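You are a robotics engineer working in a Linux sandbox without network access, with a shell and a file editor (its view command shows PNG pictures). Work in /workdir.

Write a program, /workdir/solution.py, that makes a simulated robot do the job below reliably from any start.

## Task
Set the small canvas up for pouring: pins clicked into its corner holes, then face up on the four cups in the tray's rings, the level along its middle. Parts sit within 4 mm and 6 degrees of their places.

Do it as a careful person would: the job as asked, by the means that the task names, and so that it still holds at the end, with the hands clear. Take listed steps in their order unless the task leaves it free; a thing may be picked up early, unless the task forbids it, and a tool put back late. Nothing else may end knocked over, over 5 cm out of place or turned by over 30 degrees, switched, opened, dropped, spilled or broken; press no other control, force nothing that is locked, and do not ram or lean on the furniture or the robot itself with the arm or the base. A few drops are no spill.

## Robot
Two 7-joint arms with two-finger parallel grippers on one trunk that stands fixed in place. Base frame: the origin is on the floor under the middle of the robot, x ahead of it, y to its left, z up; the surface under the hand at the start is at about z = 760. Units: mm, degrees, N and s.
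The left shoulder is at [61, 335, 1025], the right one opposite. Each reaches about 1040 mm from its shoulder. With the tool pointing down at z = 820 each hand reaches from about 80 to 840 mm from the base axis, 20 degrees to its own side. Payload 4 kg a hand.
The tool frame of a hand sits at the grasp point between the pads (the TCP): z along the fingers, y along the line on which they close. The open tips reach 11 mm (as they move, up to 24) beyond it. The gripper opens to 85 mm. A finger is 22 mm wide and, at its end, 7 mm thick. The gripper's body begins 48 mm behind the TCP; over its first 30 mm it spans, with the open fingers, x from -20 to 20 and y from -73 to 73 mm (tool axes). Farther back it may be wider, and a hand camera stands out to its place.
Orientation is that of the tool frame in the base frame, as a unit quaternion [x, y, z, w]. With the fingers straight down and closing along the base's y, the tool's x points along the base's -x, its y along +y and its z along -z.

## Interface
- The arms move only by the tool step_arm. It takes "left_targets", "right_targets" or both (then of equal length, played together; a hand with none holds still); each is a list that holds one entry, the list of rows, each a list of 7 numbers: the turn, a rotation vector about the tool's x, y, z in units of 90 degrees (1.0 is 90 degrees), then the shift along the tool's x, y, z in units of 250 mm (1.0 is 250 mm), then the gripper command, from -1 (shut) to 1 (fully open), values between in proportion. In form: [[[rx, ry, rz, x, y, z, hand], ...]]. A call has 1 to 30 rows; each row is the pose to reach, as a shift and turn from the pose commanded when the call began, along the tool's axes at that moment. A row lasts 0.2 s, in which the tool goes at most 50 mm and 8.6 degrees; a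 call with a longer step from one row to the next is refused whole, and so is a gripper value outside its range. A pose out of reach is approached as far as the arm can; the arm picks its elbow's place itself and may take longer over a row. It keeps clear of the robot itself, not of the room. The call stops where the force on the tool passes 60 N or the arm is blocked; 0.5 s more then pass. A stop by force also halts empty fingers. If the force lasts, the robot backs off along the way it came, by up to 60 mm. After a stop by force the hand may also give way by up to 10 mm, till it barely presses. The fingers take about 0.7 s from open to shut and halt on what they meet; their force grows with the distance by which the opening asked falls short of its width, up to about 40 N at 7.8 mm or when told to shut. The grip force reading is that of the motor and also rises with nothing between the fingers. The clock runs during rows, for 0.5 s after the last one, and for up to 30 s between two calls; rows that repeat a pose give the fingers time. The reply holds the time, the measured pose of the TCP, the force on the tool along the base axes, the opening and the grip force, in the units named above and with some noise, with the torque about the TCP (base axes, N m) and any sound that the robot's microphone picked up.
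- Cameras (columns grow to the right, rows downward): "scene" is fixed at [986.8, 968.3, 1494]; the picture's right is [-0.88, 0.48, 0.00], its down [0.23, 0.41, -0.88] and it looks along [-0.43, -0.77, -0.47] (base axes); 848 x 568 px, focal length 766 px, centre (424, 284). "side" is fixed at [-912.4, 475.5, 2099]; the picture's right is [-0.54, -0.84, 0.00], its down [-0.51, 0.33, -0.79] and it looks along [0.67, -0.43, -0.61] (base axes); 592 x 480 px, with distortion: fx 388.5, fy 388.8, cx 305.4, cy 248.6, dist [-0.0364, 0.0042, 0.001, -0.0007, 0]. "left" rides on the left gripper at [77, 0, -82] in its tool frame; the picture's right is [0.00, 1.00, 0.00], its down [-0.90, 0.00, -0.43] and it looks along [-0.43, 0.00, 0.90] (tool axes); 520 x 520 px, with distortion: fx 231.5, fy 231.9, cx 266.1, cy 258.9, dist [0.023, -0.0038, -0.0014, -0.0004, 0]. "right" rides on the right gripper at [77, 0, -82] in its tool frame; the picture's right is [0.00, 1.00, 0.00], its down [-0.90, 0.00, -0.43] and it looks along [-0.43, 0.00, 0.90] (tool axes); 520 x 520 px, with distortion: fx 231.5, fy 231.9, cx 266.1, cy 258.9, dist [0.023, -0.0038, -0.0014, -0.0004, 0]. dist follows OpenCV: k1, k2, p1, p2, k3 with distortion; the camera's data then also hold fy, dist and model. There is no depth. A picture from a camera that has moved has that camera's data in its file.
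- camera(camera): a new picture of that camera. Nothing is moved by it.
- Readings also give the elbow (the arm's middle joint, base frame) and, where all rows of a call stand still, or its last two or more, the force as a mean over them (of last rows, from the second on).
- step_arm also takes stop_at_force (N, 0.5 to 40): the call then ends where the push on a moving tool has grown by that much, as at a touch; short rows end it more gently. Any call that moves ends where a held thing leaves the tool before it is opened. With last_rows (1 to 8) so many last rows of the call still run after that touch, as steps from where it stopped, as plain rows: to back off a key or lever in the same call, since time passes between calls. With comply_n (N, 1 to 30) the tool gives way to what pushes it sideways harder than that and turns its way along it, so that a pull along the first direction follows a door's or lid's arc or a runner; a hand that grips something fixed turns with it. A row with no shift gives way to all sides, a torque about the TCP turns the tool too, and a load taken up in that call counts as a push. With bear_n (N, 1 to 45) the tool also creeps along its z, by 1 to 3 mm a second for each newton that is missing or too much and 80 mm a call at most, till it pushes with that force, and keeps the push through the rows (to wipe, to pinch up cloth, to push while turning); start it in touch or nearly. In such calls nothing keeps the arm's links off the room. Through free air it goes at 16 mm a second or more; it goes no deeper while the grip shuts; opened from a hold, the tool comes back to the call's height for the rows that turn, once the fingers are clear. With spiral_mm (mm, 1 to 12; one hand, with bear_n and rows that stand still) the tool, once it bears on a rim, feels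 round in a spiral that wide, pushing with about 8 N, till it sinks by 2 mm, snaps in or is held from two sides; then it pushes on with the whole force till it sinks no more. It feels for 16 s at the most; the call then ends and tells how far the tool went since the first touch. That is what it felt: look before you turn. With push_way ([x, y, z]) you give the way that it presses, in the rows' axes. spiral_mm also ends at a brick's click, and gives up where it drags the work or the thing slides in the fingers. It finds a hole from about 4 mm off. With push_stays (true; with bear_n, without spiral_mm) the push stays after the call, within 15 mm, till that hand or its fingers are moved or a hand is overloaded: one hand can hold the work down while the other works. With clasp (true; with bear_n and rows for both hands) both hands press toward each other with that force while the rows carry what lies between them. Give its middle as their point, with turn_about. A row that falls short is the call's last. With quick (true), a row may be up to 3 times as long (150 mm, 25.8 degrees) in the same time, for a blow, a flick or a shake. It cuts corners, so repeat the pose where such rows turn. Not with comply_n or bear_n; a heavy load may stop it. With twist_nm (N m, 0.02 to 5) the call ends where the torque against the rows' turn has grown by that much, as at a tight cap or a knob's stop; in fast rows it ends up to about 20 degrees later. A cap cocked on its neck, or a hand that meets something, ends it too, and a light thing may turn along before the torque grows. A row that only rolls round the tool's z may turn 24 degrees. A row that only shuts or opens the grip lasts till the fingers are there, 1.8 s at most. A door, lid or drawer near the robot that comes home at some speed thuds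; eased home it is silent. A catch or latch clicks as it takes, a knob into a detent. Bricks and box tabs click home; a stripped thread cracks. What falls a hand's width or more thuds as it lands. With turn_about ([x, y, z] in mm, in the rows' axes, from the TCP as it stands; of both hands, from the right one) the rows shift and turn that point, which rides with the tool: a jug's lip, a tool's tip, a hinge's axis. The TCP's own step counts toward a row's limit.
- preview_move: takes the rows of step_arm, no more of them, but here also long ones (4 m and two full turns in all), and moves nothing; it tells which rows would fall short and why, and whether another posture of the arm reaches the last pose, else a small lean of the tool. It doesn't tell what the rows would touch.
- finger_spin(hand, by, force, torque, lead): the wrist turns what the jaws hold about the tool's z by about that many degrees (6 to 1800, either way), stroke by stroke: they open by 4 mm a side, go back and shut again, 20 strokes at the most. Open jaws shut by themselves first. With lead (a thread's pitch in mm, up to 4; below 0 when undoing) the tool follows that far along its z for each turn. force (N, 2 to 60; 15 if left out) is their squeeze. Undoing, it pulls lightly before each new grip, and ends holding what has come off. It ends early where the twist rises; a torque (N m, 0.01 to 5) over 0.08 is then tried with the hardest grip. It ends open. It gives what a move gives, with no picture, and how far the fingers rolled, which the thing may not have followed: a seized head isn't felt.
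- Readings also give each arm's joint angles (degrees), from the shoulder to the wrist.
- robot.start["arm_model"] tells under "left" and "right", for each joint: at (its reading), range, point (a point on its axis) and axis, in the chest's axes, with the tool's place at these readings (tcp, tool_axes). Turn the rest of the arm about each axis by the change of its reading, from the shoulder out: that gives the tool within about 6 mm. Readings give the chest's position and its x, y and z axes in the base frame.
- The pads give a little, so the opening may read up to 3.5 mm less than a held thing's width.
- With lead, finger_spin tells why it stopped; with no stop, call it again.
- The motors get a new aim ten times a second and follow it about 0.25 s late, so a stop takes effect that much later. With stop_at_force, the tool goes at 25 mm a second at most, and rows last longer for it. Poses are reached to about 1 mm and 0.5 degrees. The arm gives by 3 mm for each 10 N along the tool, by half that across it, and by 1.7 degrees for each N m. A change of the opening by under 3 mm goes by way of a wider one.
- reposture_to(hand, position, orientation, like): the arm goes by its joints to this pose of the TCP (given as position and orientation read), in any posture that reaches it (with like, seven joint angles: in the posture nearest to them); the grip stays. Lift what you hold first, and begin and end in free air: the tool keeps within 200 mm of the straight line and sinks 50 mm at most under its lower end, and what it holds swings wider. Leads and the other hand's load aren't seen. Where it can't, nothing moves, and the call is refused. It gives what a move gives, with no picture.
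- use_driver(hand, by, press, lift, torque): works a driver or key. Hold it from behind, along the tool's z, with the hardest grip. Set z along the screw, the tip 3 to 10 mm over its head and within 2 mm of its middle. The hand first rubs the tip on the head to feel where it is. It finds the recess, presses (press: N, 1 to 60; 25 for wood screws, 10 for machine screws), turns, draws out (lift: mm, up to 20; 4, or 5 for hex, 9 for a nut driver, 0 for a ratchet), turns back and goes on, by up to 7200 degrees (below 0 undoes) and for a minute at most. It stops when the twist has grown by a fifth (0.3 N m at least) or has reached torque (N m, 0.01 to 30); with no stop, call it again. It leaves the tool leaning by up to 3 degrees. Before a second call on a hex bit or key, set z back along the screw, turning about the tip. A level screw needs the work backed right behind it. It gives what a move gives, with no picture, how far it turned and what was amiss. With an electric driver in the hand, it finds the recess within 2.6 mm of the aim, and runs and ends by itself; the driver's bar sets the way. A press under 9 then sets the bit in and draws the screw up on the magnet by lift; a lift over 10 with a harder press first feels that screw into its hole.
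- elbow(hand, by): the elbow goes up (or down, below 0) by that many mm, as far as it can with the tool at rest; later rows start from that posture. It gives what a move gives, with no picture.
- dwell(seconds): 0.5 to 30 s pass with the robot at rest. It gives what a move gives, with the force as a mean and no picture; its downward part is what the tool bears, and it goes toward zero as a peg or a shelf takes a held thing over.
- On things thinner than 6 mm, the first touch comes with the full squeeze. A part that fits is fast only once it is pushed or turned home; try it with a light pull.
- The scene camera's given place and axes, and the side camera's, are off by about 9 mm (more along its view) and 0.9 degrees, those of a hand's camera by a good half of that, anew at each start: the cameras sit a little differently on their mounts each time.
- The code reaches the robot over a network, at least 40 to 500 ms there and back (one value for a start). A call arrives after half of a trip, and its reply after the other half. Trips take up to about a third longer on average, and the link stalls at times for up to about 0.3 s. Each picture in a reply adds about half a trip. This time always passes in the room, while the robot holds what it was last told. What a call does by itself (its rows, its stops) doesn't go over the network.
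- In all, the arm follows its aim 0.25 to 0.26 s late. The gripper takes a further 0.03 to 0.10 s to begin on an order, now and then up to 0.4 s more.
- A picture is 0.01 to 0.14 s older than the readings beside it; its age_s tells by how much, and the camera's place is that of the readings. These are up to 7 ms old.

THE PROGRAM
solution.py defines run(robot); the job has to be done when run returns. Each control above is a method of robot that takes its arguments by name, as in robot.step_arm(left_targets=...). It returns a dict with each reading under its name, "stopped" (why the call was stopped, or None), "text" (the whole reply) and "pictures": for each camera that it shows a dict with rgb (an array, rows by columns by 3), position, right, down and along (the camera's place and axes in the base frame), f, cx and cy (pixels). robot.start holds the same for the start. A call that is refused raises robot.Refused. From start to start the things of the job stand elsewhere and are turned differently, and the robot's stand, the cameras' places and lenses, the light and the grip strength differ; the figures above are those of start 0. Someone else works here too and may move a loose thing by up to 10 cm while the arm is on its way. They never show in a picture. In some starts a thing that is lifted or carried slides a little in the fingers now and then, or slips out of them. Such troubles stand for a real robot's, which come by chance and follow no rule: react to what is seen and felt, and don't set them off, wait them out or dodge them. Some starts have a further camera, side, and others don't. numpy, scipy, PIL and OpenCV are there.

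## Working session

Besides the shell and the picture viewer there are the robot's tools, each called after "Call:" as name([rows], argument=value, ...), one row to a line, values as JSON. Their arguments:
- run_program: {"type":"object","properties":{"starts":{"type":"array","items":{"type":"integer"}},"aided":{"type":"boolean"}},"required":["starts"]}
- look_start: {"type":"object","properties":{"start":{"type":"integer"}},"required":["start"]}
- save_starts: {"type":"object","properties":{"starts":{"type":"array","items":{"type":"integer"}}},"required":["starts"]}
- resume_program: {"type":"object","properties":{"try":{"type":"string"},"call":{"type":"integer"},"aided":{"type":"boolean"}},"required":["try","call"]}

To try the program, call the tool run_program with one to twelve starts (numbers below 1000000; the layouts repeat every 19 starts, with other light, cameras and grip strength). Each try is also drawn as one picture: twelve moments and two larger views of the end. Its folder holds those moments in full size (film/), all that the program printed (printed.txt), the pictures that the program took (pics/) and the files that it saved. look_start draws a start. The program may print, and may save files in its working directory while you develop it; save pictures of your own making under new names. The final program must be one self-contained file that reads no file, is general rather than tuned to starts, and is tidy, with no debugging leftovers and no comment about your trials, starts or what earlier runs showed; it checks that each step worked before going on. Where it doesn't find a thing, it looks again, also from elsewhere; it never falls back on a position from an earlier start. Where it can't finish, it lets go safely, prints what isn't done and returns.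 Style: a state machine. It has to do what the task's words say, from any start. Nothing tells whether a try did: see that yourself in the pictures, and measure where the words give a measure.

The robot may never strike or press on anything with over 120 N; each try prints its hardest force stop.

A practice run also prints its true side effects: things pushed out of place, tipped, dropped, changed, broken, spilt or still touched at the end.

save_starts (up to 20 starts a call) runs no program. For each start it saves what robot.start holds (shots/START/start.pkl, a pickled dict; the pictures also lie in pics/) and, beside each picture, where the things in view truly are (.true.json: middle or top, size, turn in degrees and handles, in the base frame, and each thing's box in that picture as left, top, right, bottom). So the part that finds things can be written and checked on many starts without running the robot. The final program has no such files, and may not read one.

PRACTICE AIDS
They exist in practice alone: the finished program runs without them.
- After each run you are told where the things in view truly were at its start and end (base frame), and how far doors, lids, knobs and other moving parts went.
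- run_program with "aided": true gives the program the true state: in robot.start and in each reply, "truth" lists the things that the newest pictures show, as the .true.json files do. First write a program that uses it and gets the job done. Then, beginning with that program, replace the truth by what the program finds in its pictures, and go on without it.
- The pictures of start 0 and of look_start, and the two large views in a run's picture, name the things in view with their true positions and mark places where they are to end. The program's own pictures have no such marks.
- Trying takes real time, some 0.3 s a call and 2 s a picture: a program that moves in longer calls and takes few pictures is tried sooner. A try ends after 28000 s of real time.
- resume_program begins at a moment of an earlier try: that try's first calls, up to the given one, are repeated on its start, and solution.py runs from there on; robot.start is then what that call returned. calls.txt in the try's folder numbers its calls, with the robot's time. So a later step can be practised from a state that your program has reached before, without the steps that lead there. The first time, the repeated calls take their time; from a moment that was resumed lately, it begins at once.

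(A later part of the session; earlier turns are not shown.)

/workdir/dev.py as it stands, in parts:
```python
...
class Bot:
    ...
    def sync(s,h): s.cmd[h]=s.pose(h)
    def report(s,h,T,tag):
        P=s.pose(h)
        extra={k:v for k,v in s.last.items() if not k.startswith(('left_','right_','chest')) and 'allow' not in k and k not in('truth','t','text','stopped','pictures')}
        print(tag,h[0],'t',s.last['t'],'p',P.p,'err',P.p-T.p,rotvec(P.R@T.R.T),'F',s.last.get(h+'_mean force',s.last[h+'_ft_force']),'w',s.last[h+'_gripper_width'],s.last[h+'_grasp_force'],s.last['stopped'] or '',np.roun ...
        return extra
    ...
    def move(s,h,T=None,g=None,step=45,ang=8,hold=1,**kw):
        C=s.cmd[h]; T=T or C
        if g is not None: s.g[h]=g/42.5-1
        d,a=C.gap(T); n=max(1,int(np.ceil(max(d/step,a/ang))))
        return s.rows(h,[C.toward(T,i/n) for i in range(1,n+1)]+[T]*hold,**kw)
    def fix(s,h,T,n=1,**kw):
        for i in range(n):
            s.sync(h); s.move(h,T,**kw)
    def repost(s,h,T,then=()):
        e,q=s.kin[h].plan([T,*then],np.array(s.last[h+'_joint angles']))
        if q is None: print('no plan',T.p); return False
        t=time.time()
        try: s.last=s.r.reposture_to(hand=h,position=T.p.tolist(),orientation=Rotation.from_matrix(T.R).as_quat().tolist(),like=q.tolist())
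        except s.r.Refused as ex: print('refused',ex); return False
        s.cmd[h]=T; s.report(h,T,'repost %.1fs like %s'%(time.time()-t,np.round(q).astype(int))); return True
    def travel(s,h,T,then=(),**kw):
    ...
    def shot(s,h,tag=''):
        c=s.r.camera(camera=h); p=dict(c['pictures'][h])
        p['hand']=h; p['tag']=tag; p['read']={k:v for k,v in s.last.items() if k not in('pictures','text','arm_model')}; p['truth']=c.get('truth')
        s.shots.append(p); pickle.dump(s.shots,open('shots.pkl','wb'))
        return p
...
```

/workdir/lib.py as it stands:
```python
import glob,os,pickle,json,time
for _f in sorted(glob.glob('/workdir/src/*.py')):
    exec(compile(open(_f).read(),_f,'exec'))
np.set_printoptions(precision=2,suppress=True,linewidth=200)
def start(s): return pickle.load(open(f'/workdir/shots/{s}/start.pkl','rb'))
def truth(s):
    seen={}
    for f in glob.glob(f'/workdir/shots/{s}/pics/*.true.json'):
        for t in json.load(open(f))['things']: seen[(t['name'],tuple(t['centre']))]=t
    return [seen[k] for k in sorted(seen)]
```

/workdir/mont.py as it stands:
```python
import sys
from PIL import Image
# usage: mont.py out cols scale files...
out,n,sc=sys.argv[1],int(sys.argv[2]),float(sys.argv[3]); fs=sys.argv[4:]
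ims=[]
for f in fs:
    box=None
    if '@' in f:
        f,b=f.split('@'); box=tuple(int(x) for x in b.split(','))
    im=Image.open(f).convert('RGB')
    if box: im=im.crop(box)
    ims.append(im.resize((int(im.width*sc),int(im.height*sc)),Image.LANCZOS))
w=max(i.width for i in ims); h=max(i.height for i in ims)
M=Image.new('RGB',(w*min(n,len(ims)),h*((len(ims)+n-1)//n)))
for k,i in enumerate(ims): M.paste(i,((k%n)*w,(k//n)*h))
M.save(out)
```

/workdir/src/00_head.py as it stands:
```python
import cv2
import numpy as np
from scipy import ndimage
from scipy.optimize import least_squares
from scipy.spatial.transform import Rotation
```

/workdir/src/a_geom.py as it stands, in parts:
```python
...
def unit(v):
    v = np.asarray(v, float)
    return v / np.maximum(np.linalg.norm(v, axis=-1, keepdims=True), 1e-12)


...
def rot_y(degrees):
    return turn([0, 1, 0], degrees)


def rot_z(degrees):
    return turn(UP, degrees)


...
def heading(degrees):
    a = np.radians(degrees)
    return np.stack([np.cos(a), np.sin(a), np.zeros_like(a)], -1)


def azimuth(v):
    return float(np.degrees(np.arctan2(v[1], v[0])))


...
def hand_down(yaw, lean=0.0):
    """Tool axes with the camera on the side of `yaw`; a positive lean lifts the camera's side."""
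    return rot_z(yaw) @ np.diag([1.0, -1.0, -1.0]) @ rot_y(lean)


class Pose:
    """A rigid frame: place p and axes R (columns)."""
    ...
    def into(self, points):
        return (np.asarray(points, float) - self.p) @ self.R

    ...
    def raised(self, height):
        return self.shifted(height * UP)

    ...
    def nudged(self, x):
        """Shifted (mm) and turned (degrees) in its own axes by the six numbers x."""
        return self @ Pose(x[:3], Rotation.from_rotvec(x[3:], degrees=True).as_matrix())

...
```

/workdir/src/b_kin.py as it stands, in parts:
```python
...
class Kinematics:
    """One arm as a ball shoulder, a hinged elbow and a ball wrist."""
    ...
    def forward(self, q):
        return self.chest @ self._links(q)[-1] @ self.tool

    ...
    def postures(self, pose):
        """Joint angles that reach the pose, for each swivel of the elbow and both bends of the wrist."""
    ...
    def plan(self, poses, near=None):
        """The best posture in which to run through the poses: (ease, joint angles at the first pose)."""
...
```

```bash
cd /workdir; cat > src/c_view.py <<'EOF'
# ---------------------------------------------------------------- pictures

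CAMERA_PLACE = np.array([77.0, 0.0, -81.0])
CAMERA_AXES = Rotation.from_matrix(np.array([[0, 1, 0], [-0.9026, 0, -0.4304], [-0.4304, 0, 0.9026]]).T).as_matrix()


def sample(image, pixels):
    pixels = np.asarray(pixels)
    return ndimage.map_coordinates(image, [pixels[..., 1], pixels[..., 0]], order=1, mode="nearest")


def peak_offset(left, middle, right):
    """Where a parabola through three evenly spaced values has its top."""
    return np.clip(0.5 * (left - right) / np.minimum(left - 2 * middle + right, -1e-6), -1, 1)


class View:
    """One picture of a hand camera. `mount` holds that camera's six corrections and is shared."""

    def __init__(self, picture, tcp, mount):
        self.rgb = np.asarray(picture["rgb"])
        axes = np.array([picture["right"], picture["down"], picture["along"]], float).T
        self.tool = Pose(tcp, Rotation.from_matrix(axes).as_matrix() @ CAMERA_AXES.T)
        self.mount = mount
        self.focal = np.array([picture["f"], picture.get("fy", picture["f"])], float)
        self.centre = np.array([picture["cx"], picture["cy"]], float)
        self.dist = np.array(picture.get("dist", np.zeros(5)), float)
        self.size = np.array(self.rgb.shape[1::-1])

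    @property
    def eye(self):
        return self.tool @ Pose(CAMERA_PLACE, CAMERA_AXES).nudged(self.mount)

    def project(self, points, eye=None):
        c = (eye or self.eye).into(points)
        depth = np.maximum(c[..., 2], 1.0)
        x, y = np.clip(c[..., 0] / depth, -1.8, 1.8), np.clip(c[..., 1] / depth, -1.8, 1.8)
        k1, k2, p1, p2, k3 = self.dist
        r2 = x * x + y * y
        radial = 1 + r2 * (k1 + r2 * (k2 + r2 * k3))
        u = x * radial + 2 * p1 * x * y + p2 * (r2 + 2 * x * x)
        v = y * radial + 2 * p2 * x * y + p1 * (r2 + 2 * y * y)
        return np.stack([u, v], -1) * self.focal + self.centre

    def own_rays(self, pixels):
        """Lines of sight in the camera's axes."""
        pixels = np.asarray(pixels, float)
        normal = ((pixels - self.centre) / self.focal).reshape(-1, 1, 2)
        xy = cv2.undistortPoints(normal, np.eye(3), self.dist).reshape(-1, 2)
        return unit(np.c_[xy, np.ones(len(xy))]).reshape(*pixels.shape[:-1], 3)

    def rays(self, pixels):
        return self.own_rays(pixels) @ self.eye.R.T

    def on_plane(self, pixels, z):
        rays, origin = self.rays(pixels), self.eye.p
        return origin + rays * ((z - origin[2]) / np.minimum(rays[..., 2:], -1e-3))

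    def inside(self, pixels, border=3):
        return ((pixels >= border) & (pixels < self.size - 1 - border)).all(-1)

    @cached_property
    def planes(self):
        return cv2.GaussianBlur(self.rgb.astype(np.float32), (0, 0), 0.7).transpose(2, 0, 1)

    @cached_property
    def tints(self):
        """Warmth (how far red leads over blue), and hue from 0 (red) to 1 (yellow)."""
        r, g, b = self.planes
        return (r - b) / (r + 20), (g - b) / np.maximum(r - b, 1)

    @cached_property
    def red(self):
        r, g, _ = self.planes
        return ((r - g) / (r + 20) > 0.33) & (self.tints[0] > 0.25) & (self.tints[1] < 0.14)

    @cached_property
    def orange(self):
        warmth, hue = self.tints
        return (warmth > 0.25) & (hue > 0.1) & (hue < 0.55)

    def outline(self, mask, feature):
        """Points on the rim of a mask, moved to where the feature falls most steeply, and their outward normals."""
        contours = cv2.findContours(mask.astype(np.uint8), cv2.RETR_LIST, cv2.CHAIN_APPROX_NONE)[0]
        points = np.vstack([np.zeros((0, 2))] + [c[:, 0] for c in contours if len(c) > 14])
        points = points[self.inside(points, 4)]
        soft = cv2.GaussianBlur(mask.astype(np.float32), (0, 0), 1.2)
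        normals = -unit(np.stack([sample(g, points) for g in np.gradient(soft)[::-1]], -1))
        steps = np.arange(-3.0, 3.6, 0.5)
        values = sample(feature, points[:, None] + steps[:, None] * normals[:, None])
        fall = values[:, :-2] - values[:, 2:]
        best = fall[:, 1:-1].argmax(1) + 1
        left, middle, right = (fall[np.arange(len(best)), best + i] for i in (-1, 0, 1))
        shift = steps[best + 1] + 0.5 * peak_offset(left, middle, right)
        keep = (middle >= np.maximum(left, right)) & (middle > 6)
        return (points + shift[:, None] * normals)[keep], normals[keep]


EOF
cat > t7.py <<'EOF'
from lib import *
S=pickle.load(open('runs/004_start0/shots.pkl','rb'))
M={'left':np.zeros(6),'right':np.zeros(6)}
V=[View(p,p['read'][p['hand']+'_position'],M[p['hand']]) for p in S]
if __name__=='__main__':
  tray=np.array([589,-98,84.]); geo=np.array([85.5,60,31.5,34.5,769.5,775])
  def centres(tray,geo): return np.array([[*tray[:2],0]])+np.array([[a*geo[0],b*geo[1],0] for a in(-1,1) for b in(-1,1)])@rot_z(tray[2]).T
  M['left'][:]=[4.39,1.07,1.35,-.14,-.44,-.02]; M['right'][:]=[.13,5.3,-6,-.36,-.25,.25]
  O=[]
  for v in V:
    r,g,b=v.planes
    pts,n=v.outline(v.orange,r-b)
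    P=v.on_plane(pts,772); C=centres(tray,geo); d=np.linalg.norm(P[:,None,:2]-C[:,:2],axis=2); j=d.argmin(1); m=np.abs(d.min(1)-33)<7
    outer=np.linalg.norm(v.on_plane(pts+n,772)[:,:2]-C[j,:2],axis=1)>d.min(1)
    O.append((v.own_rays(pts[m]),j[m],outer[m]))
  def f(x,split=False):
    M['left'][:]=x[:6];M['right'][:]=x[6:12];tray=x[12:15];geo=x[15:21];C=centres(tray,geo);out=[]
    for v,(rays,j,outer) in zip(V,O):
        e=v.eye;d=rays@e.R.T
        dd=[np.linalg.norm((e.p+d*((z-e.p[2])/d[:,2:]))[:,:2]-C[j,:2],axis=1) for z in geo[4:]]
        rng=(772-e.p[2])/d[:,2]/231
        bias=x[21+(v.mount is M['right'])]
        out.append(np.where(outer,np.minimum(*dd)-geo[3],geo[2]-np.maximum(*dd))/rng-bias)
    return out if split else np.concatenate(out)
  r=least_squares(f,np.r_[M['left'],M['right'],tray,geo,0,0],loss='cauchy',f_scale=.3,x_scale='jac'); print(r.x)
  print([(len(o),round(float(np.median(np.abs(o))),2)) for o in f(r.x,True) if len(o)])
EOF
sed -i '1i from functools import cached_property\n' src/00_head.py; time python3 t7.py
```

```text
[  4.79   1.16   1.5   -0.09  -0.5   -0.06  -0.09   4.76  -5.74  -0.41  -0.18   0.22 589.18 -98.21  84.39  85.53  60.03  31.28  33.93 773.54 776.02   0.46   0.51]
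[(682, 0.13), (472, 0.31), (626, 0.31), (615, 0.19), (683, 0.15), (597, 0.3), (551, 0.24), (634, 0.18), (1612, 0.14), (1368, 0.15), (1292, 0.14), (1405, 0.13), (1374, 0.13), (1299, 0.15), (446, 0.18), (753, 0.23), (1338, 0.17), (1486, 0.12), (538, 0.17), (977, 0.15), (776, 0.1), (947, 0.16)]
real	0m6.355s
user	0m6.088s
sys	0m0.605s
```

```bash
cd /workdir; cat > src/d_pin.py <<'EOF'
# ---------------------------------------------------------------- pins

# A pin's head is three convex pieces, each given as (place along the axis, radius) in mm.
# The axis runs from the knob to the needle, and its zero is the middle of the head.
PIN_PIECES = [np.array(piece) for piece in (
    [(-13.0, 7.4), (-11.5, 8.6), (-8.5, 8.6), (-6.0, 6.0)],
    [(-7.0, 6.0), (10.0, 6.0)],
    [(9.0, 6.0), (11.0, 9.0), (13.0, 9.0)])]
PIN_HALF, PIN_TIP, PIN_RADIUS = 13.0, 25.0, 9.0
FAN = heading(np.arange(0, 360, 10.0))[:, :2]


def miss_round(origins, rays, centre, axis, pieces):
    """By how many mm each line of sight passes a solid of revolution (below 0: it goes through)."""
    offset = origins - centre
    cos = rays @ axis
    along = unit(axis - cos[:, None] * rays)
    u, v = (offset * along).sum(1), (offset * np.cross(rays, along)).sum(1)
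    sin = np.sqrt(np.maximum(1 - cos ** 2, 0))[:, None]
    reach = u[:, None] * FAN[:, 0] + v[:, None] * FAN[:, 1]
    lengthwise, crosswise = sin * FAN[:, 0], np.hypot(cos[:, None] * FAN[:, 0], FAN[:, 1])
    return np.min([(reach - np.max([s * lengthwise + r * crosswise for s, r in piece], 0)).max(1)
                   for piece in pieces], 0)


EOF
cat > t8.py <<'EOF'
from t7 import *
M['left'][:]=[4.6,1.1,1.5,-.1,-.47,-.04]; M['right'][:]=[0,5,-5.8,-.38,-.2,.23]
pins=np.array([[477,84,777,-74,0],[490,131,777,150,0],[491,247,777,-89,0],[568,254,777,160,0]],float)
def ax(p): return rot_z(p[3])@rot_y(p[4])[:,0]
for p in pins: p[:3]-=6*ax(p)
obs=[[] for p in pins]
for vi,v in enumerate(V[:8]):
    r,g,b=v.planes; pts,n=v.outline(v.red,r-g); rays=v.rays(pts); o=v.eye.p
    for k,p in enumerate(pins):
        m=np.abs(miss_round(np.tile(o,(len(rays),1)),rays,p[:3],ax(p),PIN_PIECES))<3
        d=np.linalg.norm(p[:3]-o)
        if d<260 and m.sum()>30: obs[k].append((np.tile(o,(m.sum(),1)),rays[m],np.full(m.sum(),d/231),vi,pts[m]))
O=[[np.concatenate([o[i] for o in ob]) for i in range(3)] for ob in obs]
def pieces(g):
    return [np.array([(-13,g[0]),(g[1],g[2]),(g[3],g[2]),(g[4],g[5])]),np.array([(g[4],g[5]),(g[6],g[5])]),np.array([(g[6],g[5]),(g[7],g[8]),(g[9],g[8])])]
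def f(x):
    P=x[:20].reshape(4,5); pc=pieces(x[20:30])
    return np.concatenate([miss_round(o,r,p[:3],ax(p),pc)/s-x[30] for p,(o,r,s) in zip(P,O)])
r=least_squares(f,np.r_[pins.ravel(),7.4,-11.5,8.6,-8.5,-6,6,9,11,9,13,0],loss='cauchy',f_scale=.4,x_scale='jac')
P=r.x[:20].reshape(4,5);print(P,pieces(r.x[20:30]),r.x[30],np.median(np.abs(r.fun)),len(r.fun))
ims=[]
for k,p in enumerate(P):
  for o in obs[k][:4]:
    v=V[o[3]]; c=np.round(v.project(p[:3])).astype(int); x0,y0=np.clip(c-35,0,450)
    im=cv2.resize(v.rgb[y0:y0+70,x0:x0+70],None,fx=5,fy=5,interpolation=cv2.INTER_CUBIC)
    yy,xx=np.mgrid[:350,:350]; px=np.c_[(xx.ravel()+.5)/5-.5+x0,(yy.ravel()+.5)/5-.5+y0]; rays=v.rays(px)
    m=miss_round(np.tile(v.eye.p,(len(rays),1)),rays,p[:3],ax(p),pieces(r.x[20:30])).reshape(350,350)
    im[np.abs(m)<.08]=(0,255,0)
    for s in(23,25,27):
        q=(v.project(p[:3]+s*ax(p))-[x0,y0]+.5)*5; cv2.circle(im,tuple(np.round(q).astype(int)),2,(255,255,0),-1)
    ims.append(im)
ims=ims[:12]
while len(ims)%4: ims.append(ims[0]*0)
cv2.imwrite('v/a.png',np.vstack([np.hstack(ims[i:i+4]) for i in range(0,len(ims),4)])[...,::-1])
EOF
time python3 t8.py
```

```text
[[475.55  89.73 777.55 -74.37  -0.06]
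 [495.65 127.85 778.22 150.32   2.5 ]
 [491.02 252.97 777.42 -89.32  -1.92]
 [573.76 251.74 777.55 159.29   0.3 ]] [array([[-13.  ,   7.95],
       [-10.83,   8.33],
       [ -9.71,   8.33],
       [ -6.24,   6.04]]), array([[-6.24,  6.04],
       [ 8.34,  6.04]]), array([[ 8.34,  6.04],
       [10.94,  8.8 ],
       [12.77,  8.8 ]])] -0.1327352753385442 0.14885949678022475 1126
real	0m32.728s
user	0m21.095s
sys	0m6.804s
```

View /workdir/v/a.png

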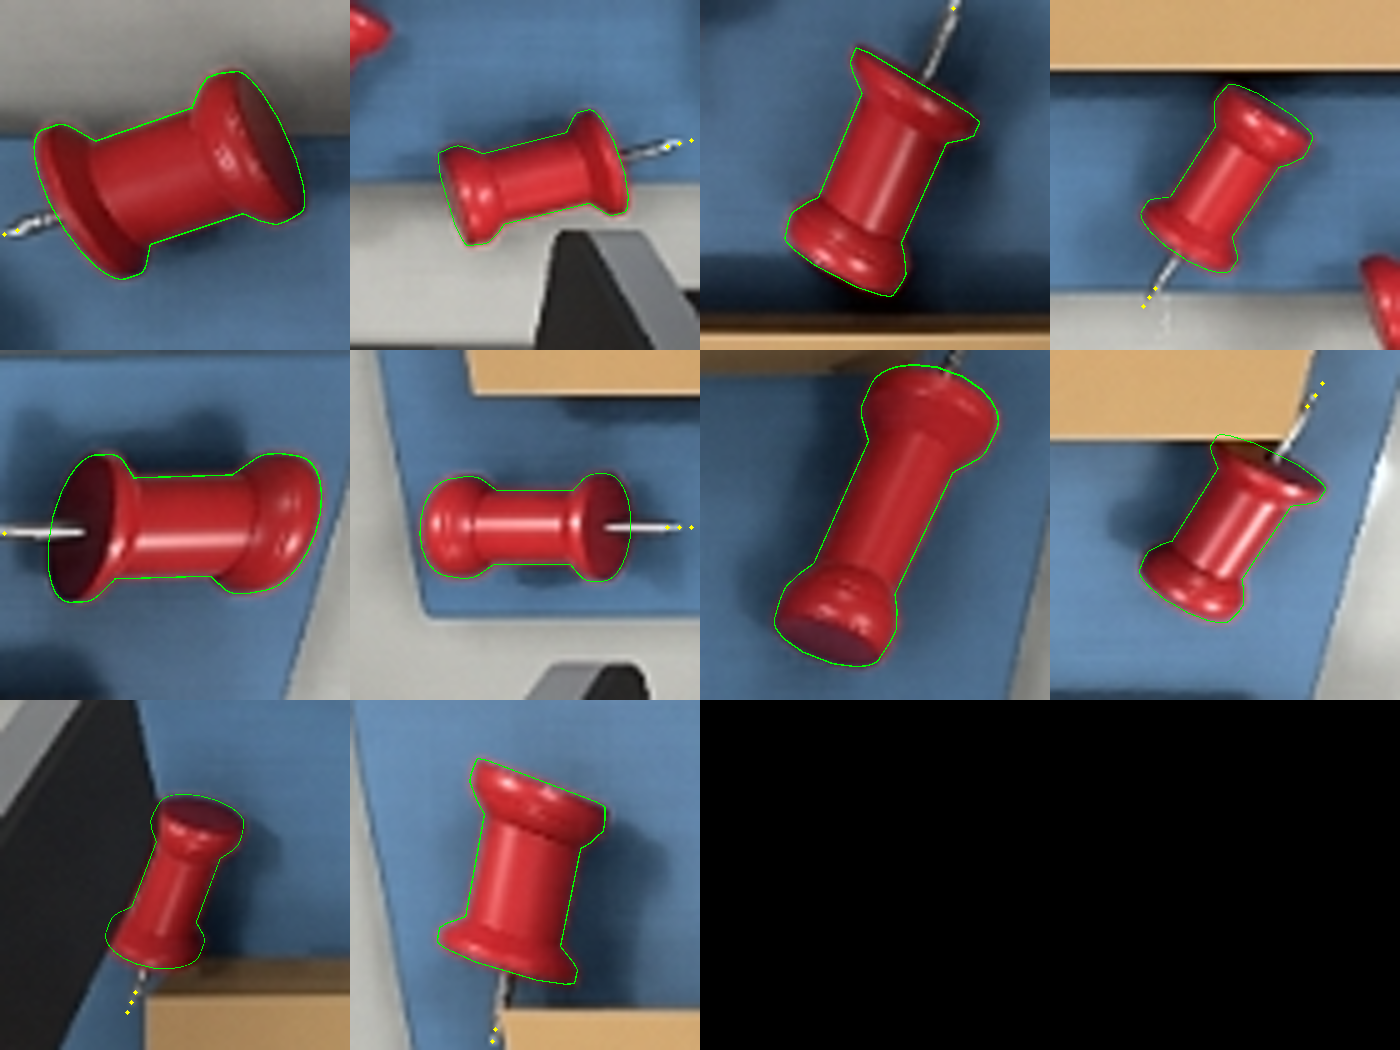

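```bash
cd /workdir; python3 - <<'EOF'
import re
s=open('src/d_pin.py').read()
s=s.replace("""    [(-13.0, 7.4), (-11.5, 8.6), (-8.5, 8.6), (-6.0, 6.0)],
    [(-7.0, 6.0), (10.0, 6.0)],
    [(9.0, 6.0), (11.0, 9.0), (13.0, 9.0)])]""","""    [(-13.0, 7.9), (-11.5, 8.3), (-9.7, 8.3), (-6.2, 6.0)],
    [(-7.0, 6.0), (9.0, 6.0)],
    [(8.3, 6.0), (11.0, 8.8), (12.8, 8.8)])]""")
open('src/d_pin.py','w').write(s)
EOF
cat > solution.py <<'EOF'
import sys; sys.path.insert(0,'/workdir')
from dev import *
def run(robot):
    b=Bot(robot); h='left'
    P=Pose([588,150,805],hand_down(180))
    b.repost(h,P.raised(80)); b.move(h,P,hold=3)
    for g in (0,18,30,45,65,85):
        b.move(h,P,g=g,hold=4,quiet=True)
        b.move(h,P.raised(-35),step=2 ,hold=0,stop_at_force=3)
        print(b.last['text'].split('\n')[0:2]) if g==0 else 0
    b.move(h,P.raised(80),g=30)
    a=heading(-74.4); c=np.array([475.55,89.73,777.2])
    R=hand_down(azimuth(-a),-35)
    corner=c-4*a-7.5*UP
    G=Pose(corner-R@[11,0,23.3],R)
    b.repost(h,G.raised(100)); b.shot(h)
    b.move(h,G.raised(20),hold=3); b.shot(h)
    b.fix(h,G.raised(8),hold=2)
    b.move(h,G,step=3,hold=2); 
    b.move(h,G,g=0,hold=4); b.shot(h)
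    b.move(h,G.raised(100),step=25,hold=2); b.shot(h)
    print('pin in tool',G.into(c),G.R.T@a)
    Ri=hand_down(-20,55); tip=G.into(c+25*a)
    I=Pose(np.array([755.2,87.3,786])-Ri@tip,Ri)
    b.repost(h,I.raised(100),[I]); b.shot(h)
    b.move(h,I.raised(10),hold=3); b.fix(h,I.raised(3),hold=3); b.shot(h)
    for k in range(18):
        b.move(h,I.raised(2-k),hold=2)
        if np.linalg.norm(b.last['left_mean force'])>30: break
    b.shot(h)
    b.move(h,g=32,hold=4); b.move(h,b.cmd[h].raised(60)); b.shot(h)
EOF
```

```text
(no output)
```

Call:
run_program(starts=[0], aided=true)

```text
start 0: the program crashed; ended at 65 s after 31 calls; force stops 0; side effects: push pin is still touched; picture: runs/005_start0/film.png
truly, at the start (base frame, mm): drip tray middle [589.0, -98.0, 776.0], turned 84.0 degrees; riser cup middle [622.0, -312.0, 793.0], turned -63.0 degrees; riser cup middle [584.0, -428.0, 793.0], turned 99.0 degrees; riser cup middle [797.0, -166.0, 793.0], turned -78.0 degrees; riser cup middle [784.0, -298.0, 793.0], turned -71.0 degrees; small canvas middle [695.0, 173.0, 777.0], turned -90.0 degrees; pocket level middle [490.0, -362.0, 783.0], turned 114.0 degrees; giant push pin middle [477.0, 84.0, 777.0], turned -164.0 degrees; giant push pin middle [490.0, 131.0, 777.0], turned 60.0 degrees; giant push pin middle [568.0, 254.0, 777.0], turned 70.0 degrees; giant push pin middle [491.0, 247.0, 777.0], turned -179.0 degrees; cork block middle [535.0, 160.0, 776.0], turned -90.0 degrees; blue work board middle [635.0, -100.0, 764.0], turned -90.0 degrees
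truly, at the end (base frame, mm): drip tray middle [589.0, -98.0, 776.0], turned 84.0 degrees; riser cup middle [622.0, -312.0, 793.0], turned -63.0 degrees; riser cup middle [584.0, -428.0, 793.0], turned 99.0 degrees; riser cup middle [797.0, -166.0, 793.0], turned -78.0 degrees; riser cup middle [784.0, -298.0, 793.0], turned -71.0 degrees; small canvas middle [695.0, 173.0, 777.0], turned -90.0 degrees; pocket level middle [490.0, -362.0, 783.0], turned 114.0 degrees; giant push pin middle [740.0, 88.0, 818.0], turned 74.0 degrees; giant push pin middle [490.0, 131.0, 777.0], turned 60.0 degrees; giant push pin middle [568.0, 254.0, 777.0], turned 70.0 degrees; giant push pin middle [491.0, 247.0, 777.0], turned -179.0 degrees; cork block middle [535.0, 160.0, 776.0], turned -90.0 degrees; teal paint bottle middle [924.0, -8.0, 870.0], turned -91.0 degrees; blue work board middle [635.0, -100.0, 764.0], turned -90.0 degrees; gold paint bottle middle [923.0, -53.0, 870.0], turned -91.0 degrees; cream paint bottle middle [924.0, -97.0, 870.0], turned -91.0 degrees
along as the tool got"}
move l t 35.5 p [589.7 149.3 884.7] err [ 1.7 -0.7 -0.3] [0.   0.   0.11] F [-1.5, 0.5, -0.6] w 29.9 0.0  [  2  46 -33  75  26  66 143] 
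repost 5.8s like [ 10  26   0 118 119 -36 116] l t 45.0 p [472.9  98.1 895.4] err [-0.4   0.32  0.3 ] [-0.3  -0.14  0.03] F [0.2, 0.1, -0.1] w 29.9 0.1  [  9  26  -1 118 118 -36 116] 
move l t 47.4 p [473.7  97.2 816.8] err [ 0.4  -0.58  1.7 ] [-0.17  0.03 -0.01] F [0.34, -0.3, -0.53] w 29.9 0.0  [  2  38 -10 121 103 -26 137] 
move l t 49.4 p [473.8  97.6 801.9] err [ 0.5  -0.18 -1.2 ] [ 0.12 -0.01  0.  ] F [0.18, -0.08, -0.42] w 29.9 0.1  [  1  40 -11 121  99 -24 142] 
move l t 51.2 p [472.8  97.3 793.6] err [-0.5  -0.48 -1.5 ] [ 0.01  0.03 -0.09] F [0.08, 0.0, 0.2] w 29.9 0.2  [  1  41 -12 121  96 -24 145] 
move l t 53.5 p [473.2  97.7 794. ] err [-0.1  -0.08 -1.1 ] [ 0.14 -0.16  0.05] F [1.12, 0.21, 1.26] w 17.0 39.7  [  1  41 -12 121  96 -24 146] 
move l t 56.0 p [471.9  97.6 893.8] err [-1.4  -0.18 -1.3 ] [ 0.12 -0.01  0.  ] F [0.04, 0.08, 0.41] w 17.0 39.6  [  7  26  -4 118 120 -35 115] 
pin in tool [ 3.42 -0.   19.45] [-0.82  0.    0.57]
refused it found no way there; nothing moved
move l t 61.9 p [723.6  93.  832.5] err [-14.78  -0.42   3.15] [-3.54  4.02  6.14] F [-0.7, 0.1, 0.3] w 17.0 39.9  [ 23  49   3 104 176  25 174] {'left hand out of reach, approached as far as the arm can': 'row 18 (row 18: joint 5, 7 at its end (1 is at the shoulder); short by 16.0 mm and 8.0 degrees)'}
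move l t 63.0 p [723.6  92.9 832.8] err [-14.78  -0.52  10.45] [-3.47  4.16  6.3 ] F [0.0, -0.1, 0.6] w 17.0 40.0  [ 23  49   3 104 176  25 173] {'left hand out of reach, approached as far as the arm can': 'row 1 (row 1: joint 5, 7 at its end (1 is at the shoulder); short by 8.0 mm and 4.0 degrees)'}
move l t 64.6 p [724.2  92.4 832.8] err [-14.18  -1.02  11.45] [-3.47  4.16  6.3 ] F [-0.2, 0.0, -0.8] w 17.0 39.8  [ 23  49   3 104 176  25 173] {'left hand out of reach, approached as far as the arm can': 'row 1 (row 1: joint 5, 7 at its end (1 is at the shoulder); short by 9.0 mm and 4.0 degrees)'}
Traceback (most recent call last):
  File "solution.py", line 29, in run
    if np.linalg.norm(b.last['left_mean force'])>30: break
                      ~~~~~~^^^^^^^^^^^^^^^^^^^
KeyError: 'left_mean force'
```

```bash
cd /workdir; head -12 runs/005_start0/printed.txt | cut -c1-500; cat runs/005_start0/calls.txt | tr '\n' ';'; P=runs/005_start0/pics; ls $P | grep png | tr '\n' ' '; python3 mont.py v/a.png 3 1 $(ls $P/*left.png | tail -n +2)
```

```text
repost 1.1s like [  2  45 -31  76  24  66 144] l t 2.0 p [588.  149.6 884.8] err [ 0.  -0.4 -0.2] [0.23 0.23 0.  ] F [0.1, -0.4, -0.1] w 85.3 0.0  [  2  46 -32  75  25  66 144] 
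move l t 3.9 p [586.4 148.7 803.1] err [-1.6 -1.3 -1.9] [ 0.23 -0.    0.  ] F [0.18, -0.09, -0.82] w 85.3 0.0  [  3  52 -29  80  28  56 141] 
move l t 9.2 p [588.2 149.5 791.9] err [ 0.2 -0.5 21.9] [ 0.23 -0.    0.  ] F [0.2, 0.4, 0.9] w 0.0 30.1 stopped in row 9 (left hand): the force on the tool changed by as much as was asked; the commanded pose now lies on the row's line, as far along as the tool got [  3  53 -29  80  28  55 140] {'stopped in row 9 (left hand)': "the force on the tool changed by as much as was asked; the commanded pose now lies on the row's line, as far along as the tool got"}
['t: 9.2', 'left_position: [588.2, 149.5, 791.9]']
move l t 13.7 p [587.9 150.7 792.4] err [-0.1  0.7 22.4] [-0.34 -0.11 -0.11] F [-0.4, 0.3, 0.4] w 18.0 0.1 stopped in row 9 (left hand): the force on the tool changed by as much as was asked; the commanded pose now lies on the row's line, as far along as the tool got [  3  53 -30  80  28  54 141] {'stopped in row 9 (left hand)': "the force on the tool changed by as much as was asked; the commanded pose now lies on the row's line, as far along as the tool got"}
move l t 18.1 p [587.  149.4 791.3] err [-1.  -0.6 21.3] [ 0.34  0.23 -0.11] F [-0.5, 0.7, 0.6] w 30.2 0.1 stopped in row 8 (left hand): the force on the tool changed by as much as was asked; the commanded pose now lies on the row's line, as far along as the tool got [  3  53 -29  80  29  55 140] {'stopped in row 8 (left hand)': "the force on the tool changed by as much as was asked; the commanded pose now lies on the row's line, as far along as the tool got"}
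move l t 23.0 p [588.6 150.8 789.8] err [ 0.6  0.8 19.8] [-0.11 -0.11  0.23] F [0.1, -0.4, 0.8] w 45.0 0.0 stopped in row 11 (left hand): the force on the tool changed by as much as was asked; the commanded pose now lies on the row's line, as far along as the tool got [  3  53 -29  80  29  54 140] {'stopped in row 11 (left hand)': "the force on the tool changed by as much as was asked; the commanded pose now lies on the row's line, as far along as the tool got"}
move l t 28.1 p [587.6 148.4 785.6] err [-0.4 -1.6 15.6] [-0.11 -0.11  0.23] F [-0.4, -1.0, -0.3] w 65.4 0.3 stopped in row 12 (left hand): the force on the tool changed by as much as was asked; the commanded pose now lies on the row's line, as far along as the tool got [  3  53 -29  80  29  54 140] {'stopped in row 12 (left hand)': "the force on the tool changed by as much as was asked; the commanded pose now lies on the row's line, as far along as the tool got"}
move l t 33.8 p [588.2 151.2 779. ] err [0.2 1.2 9. ] [ 0.    0.   -0.34] F [0.8, 0.0, 1.3] w 85.3 0.0 stopped in row 15 (left hand): the force on the tool changed by as much as was asked; the commanded pose now lies on the row's line, as far along as the tool got [  3  54 -29  81  30  53 140] {'stopped in row 15 (left hand)': "the force on the tool changed by as much as was asked; the commanded pose now lies on the row's line, as far along as the tool got"}
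move l t 35.5 p [589.7 149.3 884.7] err [ 1.7 -0.7 -0.3] [0.   0.   0.11] F [-1.5, 0.5, -0.6] w 29.9 0.0  [  2  46 -33  75  26  66 143] 
repost 5.8s like [ 10  26   0 118 119 -36 116] l t 45.0 p [472.9  98.1 895.4] err [-0.4   0.32  0.3 ] [-0.3  -0.14  0.03] F [0.2, 0.1, -0.1] w 29.9 0.1  [  9  26  -1 118 118 -36 116] 
move l t 47.4 p [473.7  97.2 816.8] err [ 0.4  -0.58  1.7 ] [-0.17  0.03 -0.01] F [0.34, -0.3, -0.53] w 29.9 0.0  [  2  38 -10 121 103 -26 137] 
1 2.0 s reposture_to;2 3.9 s step_arm;3 6.5 s step_arm;4 9.2 s step_arm;5 11.1 s step_arm;6 13.7 s step_arm;7 15.6 s step_arm;8 18.1 s step_arm;9 20.0 s step_arm;10 23.0 s step_arm;11 24.9 s step_arm;12 28.1 s step_arm;13 29.9 s step_arm;14 33.8 s step_arm;15 35.5 s step_arm;16 45.0 s reposture_to;17 45.3 s camera;18 47.4 s step_arm;19 47.7 s camera;20 49.4 s step_arm;21 51.2 s step_arm;22 53.5 s step_arm;23 53.8 s camera;24 56.0 s step_arm;25 56.4 s camera;26 57.3 s camera;27 61.9 s step_arm;28 63.0 s step_arm;29 63.3 s camera;30 64.6 s step_arm;000_left.png 000_right.png 000_scene.png 000_side.png 023_left.png 025_left.png 030_left.png 032_left.png 035_left.png 039_left.png 
```

View /workdir/v/a.png

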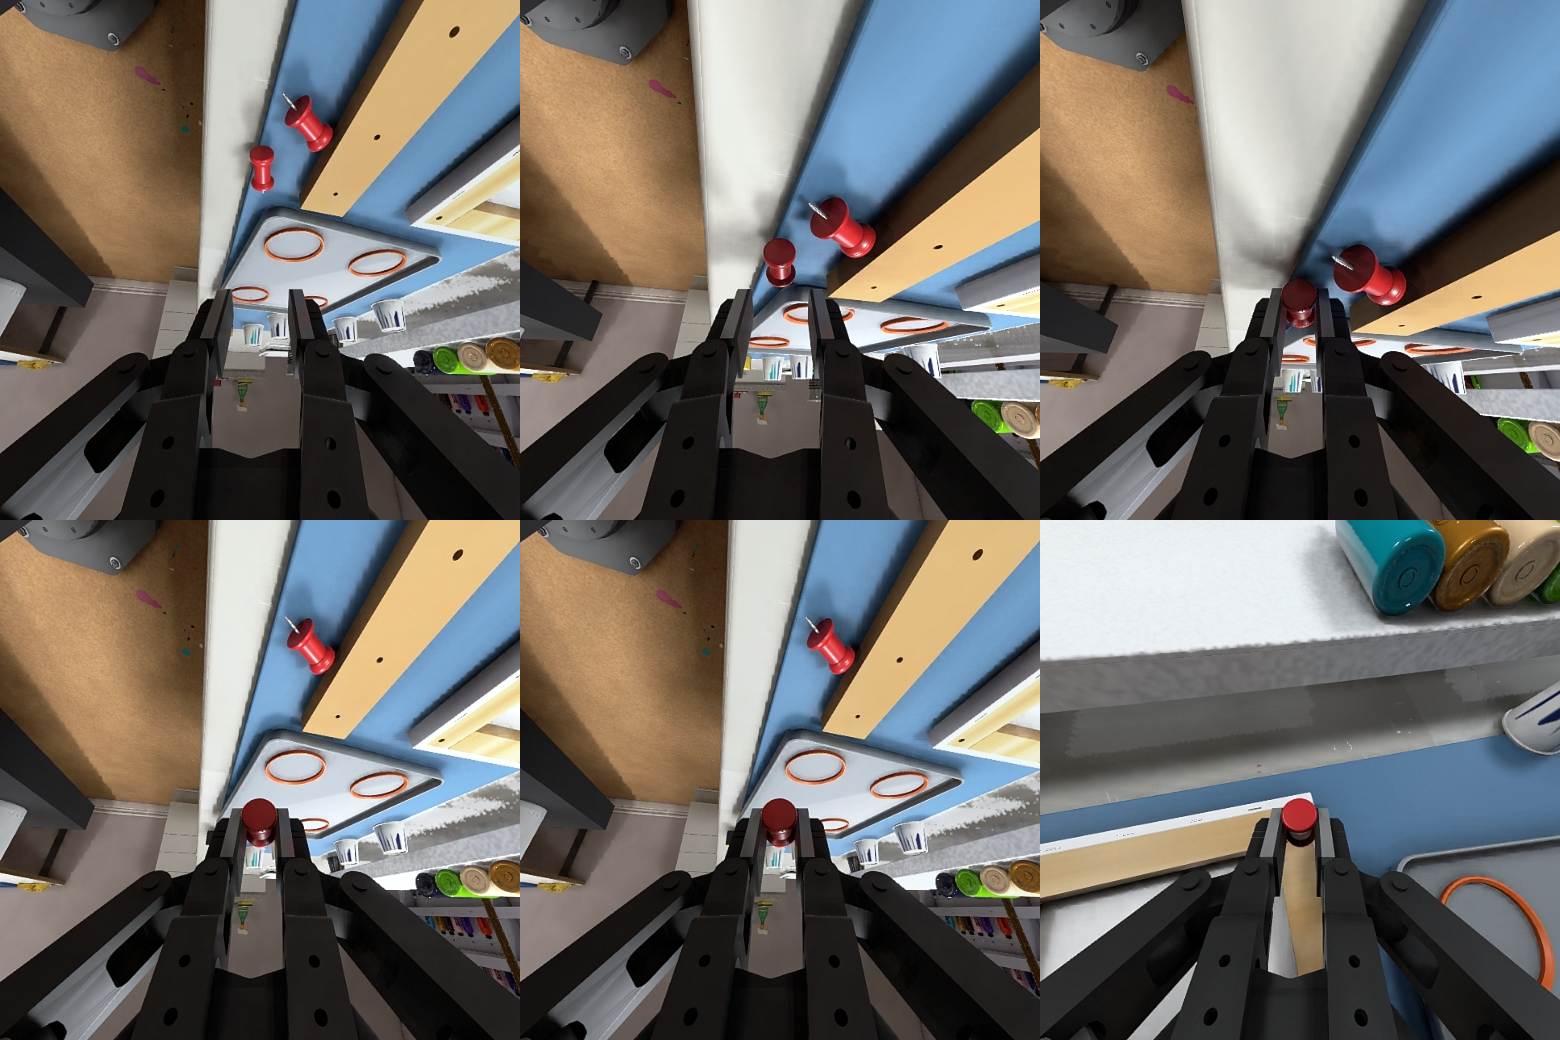

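```bash
cd /workdir; cat > t9.py <<'EOF'
from lib import *
d=start(0);k=Kinematics(d['arm_model']['left'],Pose([0,0,1024.8]))
Ri=hand_down(-20,55); tip=np.array([3.42,0,19.45])+25*np.array([-.82,0,.57])
I=Pose(np.array([755.2,87.3,786])-Ri@tip,Ri)
def show(q0,q):
    A,B=k.forward(q0),k.forward(q); P=np.array([k.forward(q0+u*(q-q0)).p for u in np.linspace(0,1,21)])
    w=unit(B.p-A.p); off=np.linalg.norm((P-A.p)-np.outer((P-A.p)@w,w),axis=1)
    print(q0,q,'sink',min(A.p[2],B.p[2])-P[:,2].min(),'off',off.max())
q0=np.array([7,26,-4,118,120,-35,115.])
e,q=k.plan([I.raised(100),I],q0); show(q0,q)
show(np.array([2,46,-33,75,26,66,143.]),np.array([9,26,-1,118,118,-36,116.]))
show(np.array([15,12,52,91,-10,82,-142.]),np.array([12,43,-23,67,17,72,145.]))
for yaw in (-80,-60,-40,-20,0,20):
    Ri=hand_down(yaw,55);I=Pose(np.array([755.2,87.3,786])-Ri@tip,Ri)
    print(yaw,k.postures(I)[[4,10,16,25,31,37]].round().astype(int).tolist())
EOF
python3 t9.py
```

```text
[  7.  26.  -4. 118. 120. -35. 115.] [ 18.8   40.37   0.   101.87   3.31 -17.26  -2.47] sink 0.0 off 53.67101871643999
[  2.  46. -33.  75.  26.  66. 143.] [  9.  26.  -1. 118. 118. -36. 116.] sink 1.8233185250849147 off 86.21305483453703
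[  15.   12.   52.   91.  -10.   82. -142.] [ 12.  43. -23.  67.  17.  72. 145.] sink 0.0 off 58.641928917092024
-80 [[-19, 76, -47, 57, -13, 50, 95], [-2, 69, 0, 57, -64, 65, 117], [15, 76, 47, 57, -103, 89, 120], [-19, 76, -47, 57, 167, -50, -85], [-2, 69, 0, 57, 116, -65, -63], [15, 76, 47, 57, 77, -89, -60]]
-60 [[-24, 69, -49, 82, -22, 16, 92], [1, 59, 0, 82, -87, 45, 130], [26, 69, 49, 82, -114, 77, 123], [-24, 69, -49, 82, 158, -16, -88], [1, 59, 0, 82, 93, -45, -50], [26, 69, 49, 82, 66, -77, -57]]
-40 [[-21, 66, -50, 97, 164, 15, -110], [8, 54, 0, 97, -127, 33, 152], [37, 66, 50, 97, -130, 64, 121], [-21, 66, -50, 97, -16, -15, 70], [8, 54, 0, 97, 53, -33, -28], [37, 66, 50, 97, 50, -64, -59]]
-20 [[-12, 65, -51, 103, 148, 42, -114], [19, 52, 0, 103, -178, 30, 179], [50, 65, 51, 103, -147, 44, 115], [-12, 65, -51, 103, -32, -42, 66], [19, 52, 0, 103, 2, -30, -1], [50, 65, 51, 103, 33, -44, -65]]
0 [[0, 66, -51, 98, 131, 62, -120], [30, 54, 0, 98, 131, 33, -154], [59, 66, 51, 98, -163, 17, 110], [0, 66, -51, 98, -49, -62, 60], [30, 54, 0, 98, -49, -33, 26], [59, 66, 51, 98, 17, -17, -70]]
20 [[12, 69, -49, 83, 116, 76, -123], [37, 59, 0, 83, 89, 44, -131], [63, 69, 49, 83, 24, 14, -93], [12, 69, -49, 83, -64, -76, 57], [37, 59, 0, 83, -91, -44, 49], [63, 69, 49, 83, -156, -14, 87]]
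```

```bash
cd /workdir; cat > solution.py <<'EOF'
import sys; sys.path.insert(0,'/workdir')
from dev import *
def run(robot):
    b=Bot(robot); h='left'; b.g[h]=-1; k=b.kin[h]
    Ri=hand_down(-20,55); tip=np.array([3.42,0,19.45])+25*np.array([-.82,0,.57])
    I=Pose(np.array([755.2,87.3,786])-Ri@tip,Ri)
    q0=np.array(b.last['left_joint angles']); e,q=k.plan([I.raised(100),I],q0)
    for u in (0.1,0.3,0.6,1):
        qq=q0+u*(q-q0); T=k.forward(qq); t=time.time()
        try:
            b.last=robot.reposture_to(hand=h,position=T.p.tolist(),orientation=Rotation.from_matrix(T.R).as_quat().tolist(),like=qq.tolist()); b.report(h,T,f'ok {u} {time.time()-t:.1f} {qq.round()}'); b.sync(h)
        except robot.Refused as ex: print(u,'refused',ex,T.p)
    b.travel(h,I.raised(100),[I]); b.shot(h)
    b.move(h,I.raised(10),hold=3); b.fix(h,I.raised(3),hold=3); b.shot(h)
    for k in range(18):
        b.move(h,I.raised(2-k),hold=2)
        if np.linalg.norm(b.last['left_ft_force'])>30: break
    b.shot(h)
    b.move(h,g=32,hold=4); b.move(h,b.cmd[h].raised(60)); b.shot(h)
EOF
```

```text
(no output)
```

Call:
resume_program(try="runs/005_start0", call=24)

```text
start 0: the program ran to its end; ended at 105 s after 31 calls; force stops 0; side effects: none; picture: runs/006_start0/film.png
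truly, at the start (base frame, mm): drip tray middle [589.0, -98.0, 776.0], turned 84.0 degrees; riser cup middle [622.0, -312.0, 793.0], turned -63.0 degrees; riser cup middle [584.0, -428.0, 793.0], turned 99.0 degrees; riser cup middle [797.0, -166.0, 793.0], turned -78.0 degrees; riser cup middle [784.0, -298.0, 793.0], turned -71.0 degrees; small canvas middle [695.0, 173.0, 777.0], turned -90.0 degrees; pocket level middle [490.0, -362.0, 783.0], turned 114.0 degrees; giant push pin middle [477.0, 84.0, 777.0], turned -164.0 degrees; giant push pin middle [490.0, 131.0, 777.0], turned 60.0 degrees; giant push pin middle [568.0, 254.0, 777.0], turned 70.0 degrees; giant push pin middle [491.0, 247.0, 777.0], turned -179.0 degrees; cork block middle [535.0, 160.0, 776.0], turned -90.0 degrees; blue work board middle [635.0, -100.0, 764.0], turned -90.0 degrees
truly, at the end (base frame, mm): drip tray middle [589.0, -98.0, 776.0], turned 84.0 degrees; riser cup middle [622.0, -312.0, 793.0], turned -63.0 degrees; riser cup middle [584.0, -428.0, 793.0], turned 99.0 degrees; riser cup middle [797.0, -166.0, 793.0], turned -78.0 degrees; riser cup middle [784.0, -298.0, 793.0], turned -71.0 degrees; small canvas middle [696.0, 176.0, 777.0], turned -89.0 degrees; pocket level middle [490.0, -362.0, 783.0], turned 114.0 degrees; giant push pin middle [757.0, 91.0, 797.0], turned 67.0 degrees; giant push pin middle [490.0, 131.0, 777.0], turned 60.0 degrees; giant push pin middle [568.0, 254.0, 777.0], turned 70.0 degrees; giant push pin middle [491.0, 247.0, 777.0], turned -179.0 degrees; teal paint bottle middle [924.0, -8.0, 870.0], turned -91.0 degrees; gold paint bottle middle [923.0, -53.0, 870.0], turned -91.0 degrees; cork block middle [535.0, 160.0, 776.0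], turned -90.0 degrees; blue work board middle [635.0, -100.0, 764.0], turned -90.0 degrees; cream paint bottle middle [924.0, -97.0, 870.0], turned -91.0 degrees
F [-0.1, -0.46, 0.18] w 16.7 39.3  [ 20  52   1 103   2 -30  -2] 
move l t 79.0 p [739.6  94.9 818.1] err [ 1.13  1.51 -0.22] [ 0.26 -0.05  0.28] F [-0.17, -0.64, 0.99] w 16.7 39.7  [ 20  52   1 103   2 -30  -2] 
move l t 80.4 p [739.8  94.9 817.7] err [1.33 1.51 0.38] [ 0.11 -0.02  0.33] F [-0.47, -1.6, 2.12] w 16.7 39.7  [ 19  52   1 103   2 -30  -2] 
move l t 81.9 p [739.7  95.2 817.4] err [1.23 1.81 1.08] [ 0.07 -0.27  0.33] F [-0.49, -2.64, 3.04] w 16.7 39.8  [ 19  53   1 103   3 -31  -2] 
move l t 83.3 p [739.7  96.8 815.9] err [1.23 3.41 0.58] [ 0.19 -0.19  0.37] F [-0.22, -0.04, 2.88] w 16.7 39.5  [ 20  53   1 103   2 -31  -2] 
move l t 84.8 p [739.8  96.7 814.9] err [1.33 3.31 0.58] [ 0.26 -0.05  0.53] F [-1.89, 0.78, 4.39] w 16.7 40.0  [ 20  53   1 103   2 -31  -2] 
move l t 86.3 p [739.8  96.7 814.8] err [1.33 3.31 1.48] [ 0.27 -0.31  0.43] F [-1.16, 0.6, 4.57] w 16.7 39.6  [ 20  53   1 103   2 -31  -2] 
move l t 87.7 p [739.9  96.9 813.1] err [1.43 3.51 0.78] [ 0.19 -0.19  0.37] F [-0.86, -0.48, 4.32] w 16.7 39.2  [ 19  53   1 103   2 -31  -2] 
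move l t 89.2 p [739.9  96.9 813.1] err [1.43 3.51 1.78] [ 0.19 -0.19  0.37] F [-1.48, -0.22, 4.85] w 16.7 39.8  [ 19  53   1 103   2 -31  -2] 
move l t 90.6 p [739.9  96.9 812.8] err [1.43 3.51 2.48] [ 0.17 -0.29  0.38] F [-1.61, 0.35, 5.57] w 16.7 40.6  [ 20  53   1 103   2 -31  -2] 
move l t 92.1 p [739.9  96.7 812.7] err [1.43 3.31 3.38] [ 0.15 -0.39  0.39] F [-1.86, 0.68, 6.73] w 16.7 40.0  [ 20  53   1 103   2 -31  -2] 
move l t 93.5 p [740.   96.7 812.7] err [1.53 3.31 4.38] [ 0.15 -0.39  0.39] F [-2.36, 0.7, 6.84] w 16.7 39.8  [ 20  53   1 103   2 -31  -2] 
move l t 95.0 p [740.1  96.6 812.3] err [1.63 3.21 4.98] [ 0.14 -0.44  0.37] F [-2.52, 0.73, 8.09] w 16.7 39.7  [ 20  53   1 103   2 -32  -2] 
move l t 96.5 p [740.4  96.6 811.6] err [1.93 3.21 5.28] [ 0.14 -0.44  0.37] F [-3.07, 1.23, 9.31] w 16.7 39.4  [ 20  54   1 103   2 -32  -2] 
move l t 97.9 p [740.4  96.6 811.5] err [1.93 3.21 6.18] [ 0.11 -0.64  0.39] F [-1.84, 0.63, 8.95] w 16.7 40.2  [ 19  54   1 103   2 -32  -2] 
move l t 99.4 p [740.3  96.7 811.4] err [1.83 3.31 7.08] [ 0.08 -0.8   0.38] F [-2.8, 0.71, 10.81] w 16.7 39.5  [ 19  54   1 103   2 -32  -2] 
move l t 102.9 p [740.4  96.8 811.6] err [1.93 3.41 7.28] [ 0.01 -0.89  0.49] F [-0.03, 0.05, 0.09] w 32.2 0.1  [ 19  54   1 103   2 -32  -2] 
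move l t 104.3 p [740.5  95.1 864.1] err [ 2.03  1.71 -0.22] [0.46 0.18 0.48] F [0.4, 0.4, -0.2] w 32.2 0.0  [ 20  47   1 102   2 -24  -2]
```

```bash
cd /workdir; head -12 runs/006_start0/printed.txt | cut -c1-250; P=runs/006_start0/pics; ls $P | grep png | tr '\n' ' '; python3 mont.py v/a.png 3 2.5 $(ls $P/*left.png | tail -n 3 | sed 's/$/@160,160,370,370/')
```

```text
ok 0.1 1.2 [  8.  28.  -3. 116. 109. -33. 103.] l t 56.2 p [509.2  76.1 907.5] err [ 0.23 -0.19  0.42] [ 0.01 -0.11  0.05] F [-0.4, -0.3, -0.1] w 16.7 40.0  [  7  28  -4 116 109 -33 102] 
ok 0.3 1.8 [ 10.  31.  -3. 113.  85. -30.  79.] l t 58.5 p [582.4  54.1 929.9] err [0.13 0.36 0.13] [-0.02  0.17 -0.26] F [0.0, 1.0, -0.2] w 16.7 39.9  [ 10  30  -3 113  86 -30  78] 
ok 0.6 3.3 [ 14.  35.  -2. 108.  50. -24.  44.] l t 63.1 p [674.6  58.7 946. ] err [ 0.29 -0.43  0.5 ] [ 0.26 -0.04 -0.05] F [0.2, -0.1, -0.6] w 16.7 39.2  [ 13  35  -3 108  50 -23  45] 
ok 1 3.3 [ 19.  40.   0. 102.   3. -17.  -2.] l t 67.3 p [737.6  92.  918.7] err [-0.44 -0.06 -0.65] [ 0.23  0.06 -0.13] F [-0.4, 0.6, -0.6] w 16.7 40.1  [ 19  40   0 102   4 -17  -3] 
move l t 68.6 p [738.8  93.5 921. ] err [0.33 0.11 1.68] [-0.47 -0.13 -0.11] F [-0.4, 0.4, 0.9] w 16.7 39.6  [ 18  40  -1 102   4 -18  -3] 
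move l t 71.0 p [738.2  89.9 830.8] err [-0.27 -3.49  1.48] [-0.47 -0.13 -0.11] F [0.31, 0.11, -0.39] w 16.7 39.9  [ 19  51   1 103   3 -29  -2] 
move l t 72.7 p [739.4  94.3 822.7] err [0.93 0.91 0.38] [ 0.31 -0.06  0.43] F [0.02, 0.14, -0.16] w 16.7 39.6  [ 20  52   1 103   2 -30  -2] 
move l t 74.6 p [739.9  95.2 820.5] err [ 1.43  1.81 -0.82] [ 0.31 -0.06  0.43] F [-0.15, -0.56, 0.02] w 16.7 40.1  [ 20  52   1 103   2 -30  -2] 
move l t 76.1 p [739.5  95.1 819.6] err [ 1.03  1.71 -0.72] [ 0.31 -0.06  0.43] F [0.02, -0.02, 0.23] w 16.7 39.8  [ 20  52   1 103   2 -30  -2] 
move l t 77.5 p [739.9  95.2 818.8] err [ 1.43  1.81 -0.52] [ 0.26 -0.05  0.28] F [-0.1, -0.46, 0.18] w 16.7 39.3  [ 20  52   1 103   2 -30  -2] 
move l t 79.0 p [739.6  94.9 818.1] err [ 1.13  1.51 -0.22] [ 0.26 -0.05  0.28] F [-0.17, -0.64, 0.99] w 16.7 39.7  [ 20  52   1 103   2 -30  -2] 
move l t 80.4 p [739.8  94.9 817.7] err [1.33 1.51 0.38] [ 0.11 -0.02  0.33] F [-0.47, -1.6, 2.12] w 16.7 39.7  [ 19  52   1 103   2 -30  -2] 
041_left.png 044_left.png 068_left.png 072_left.png 
```

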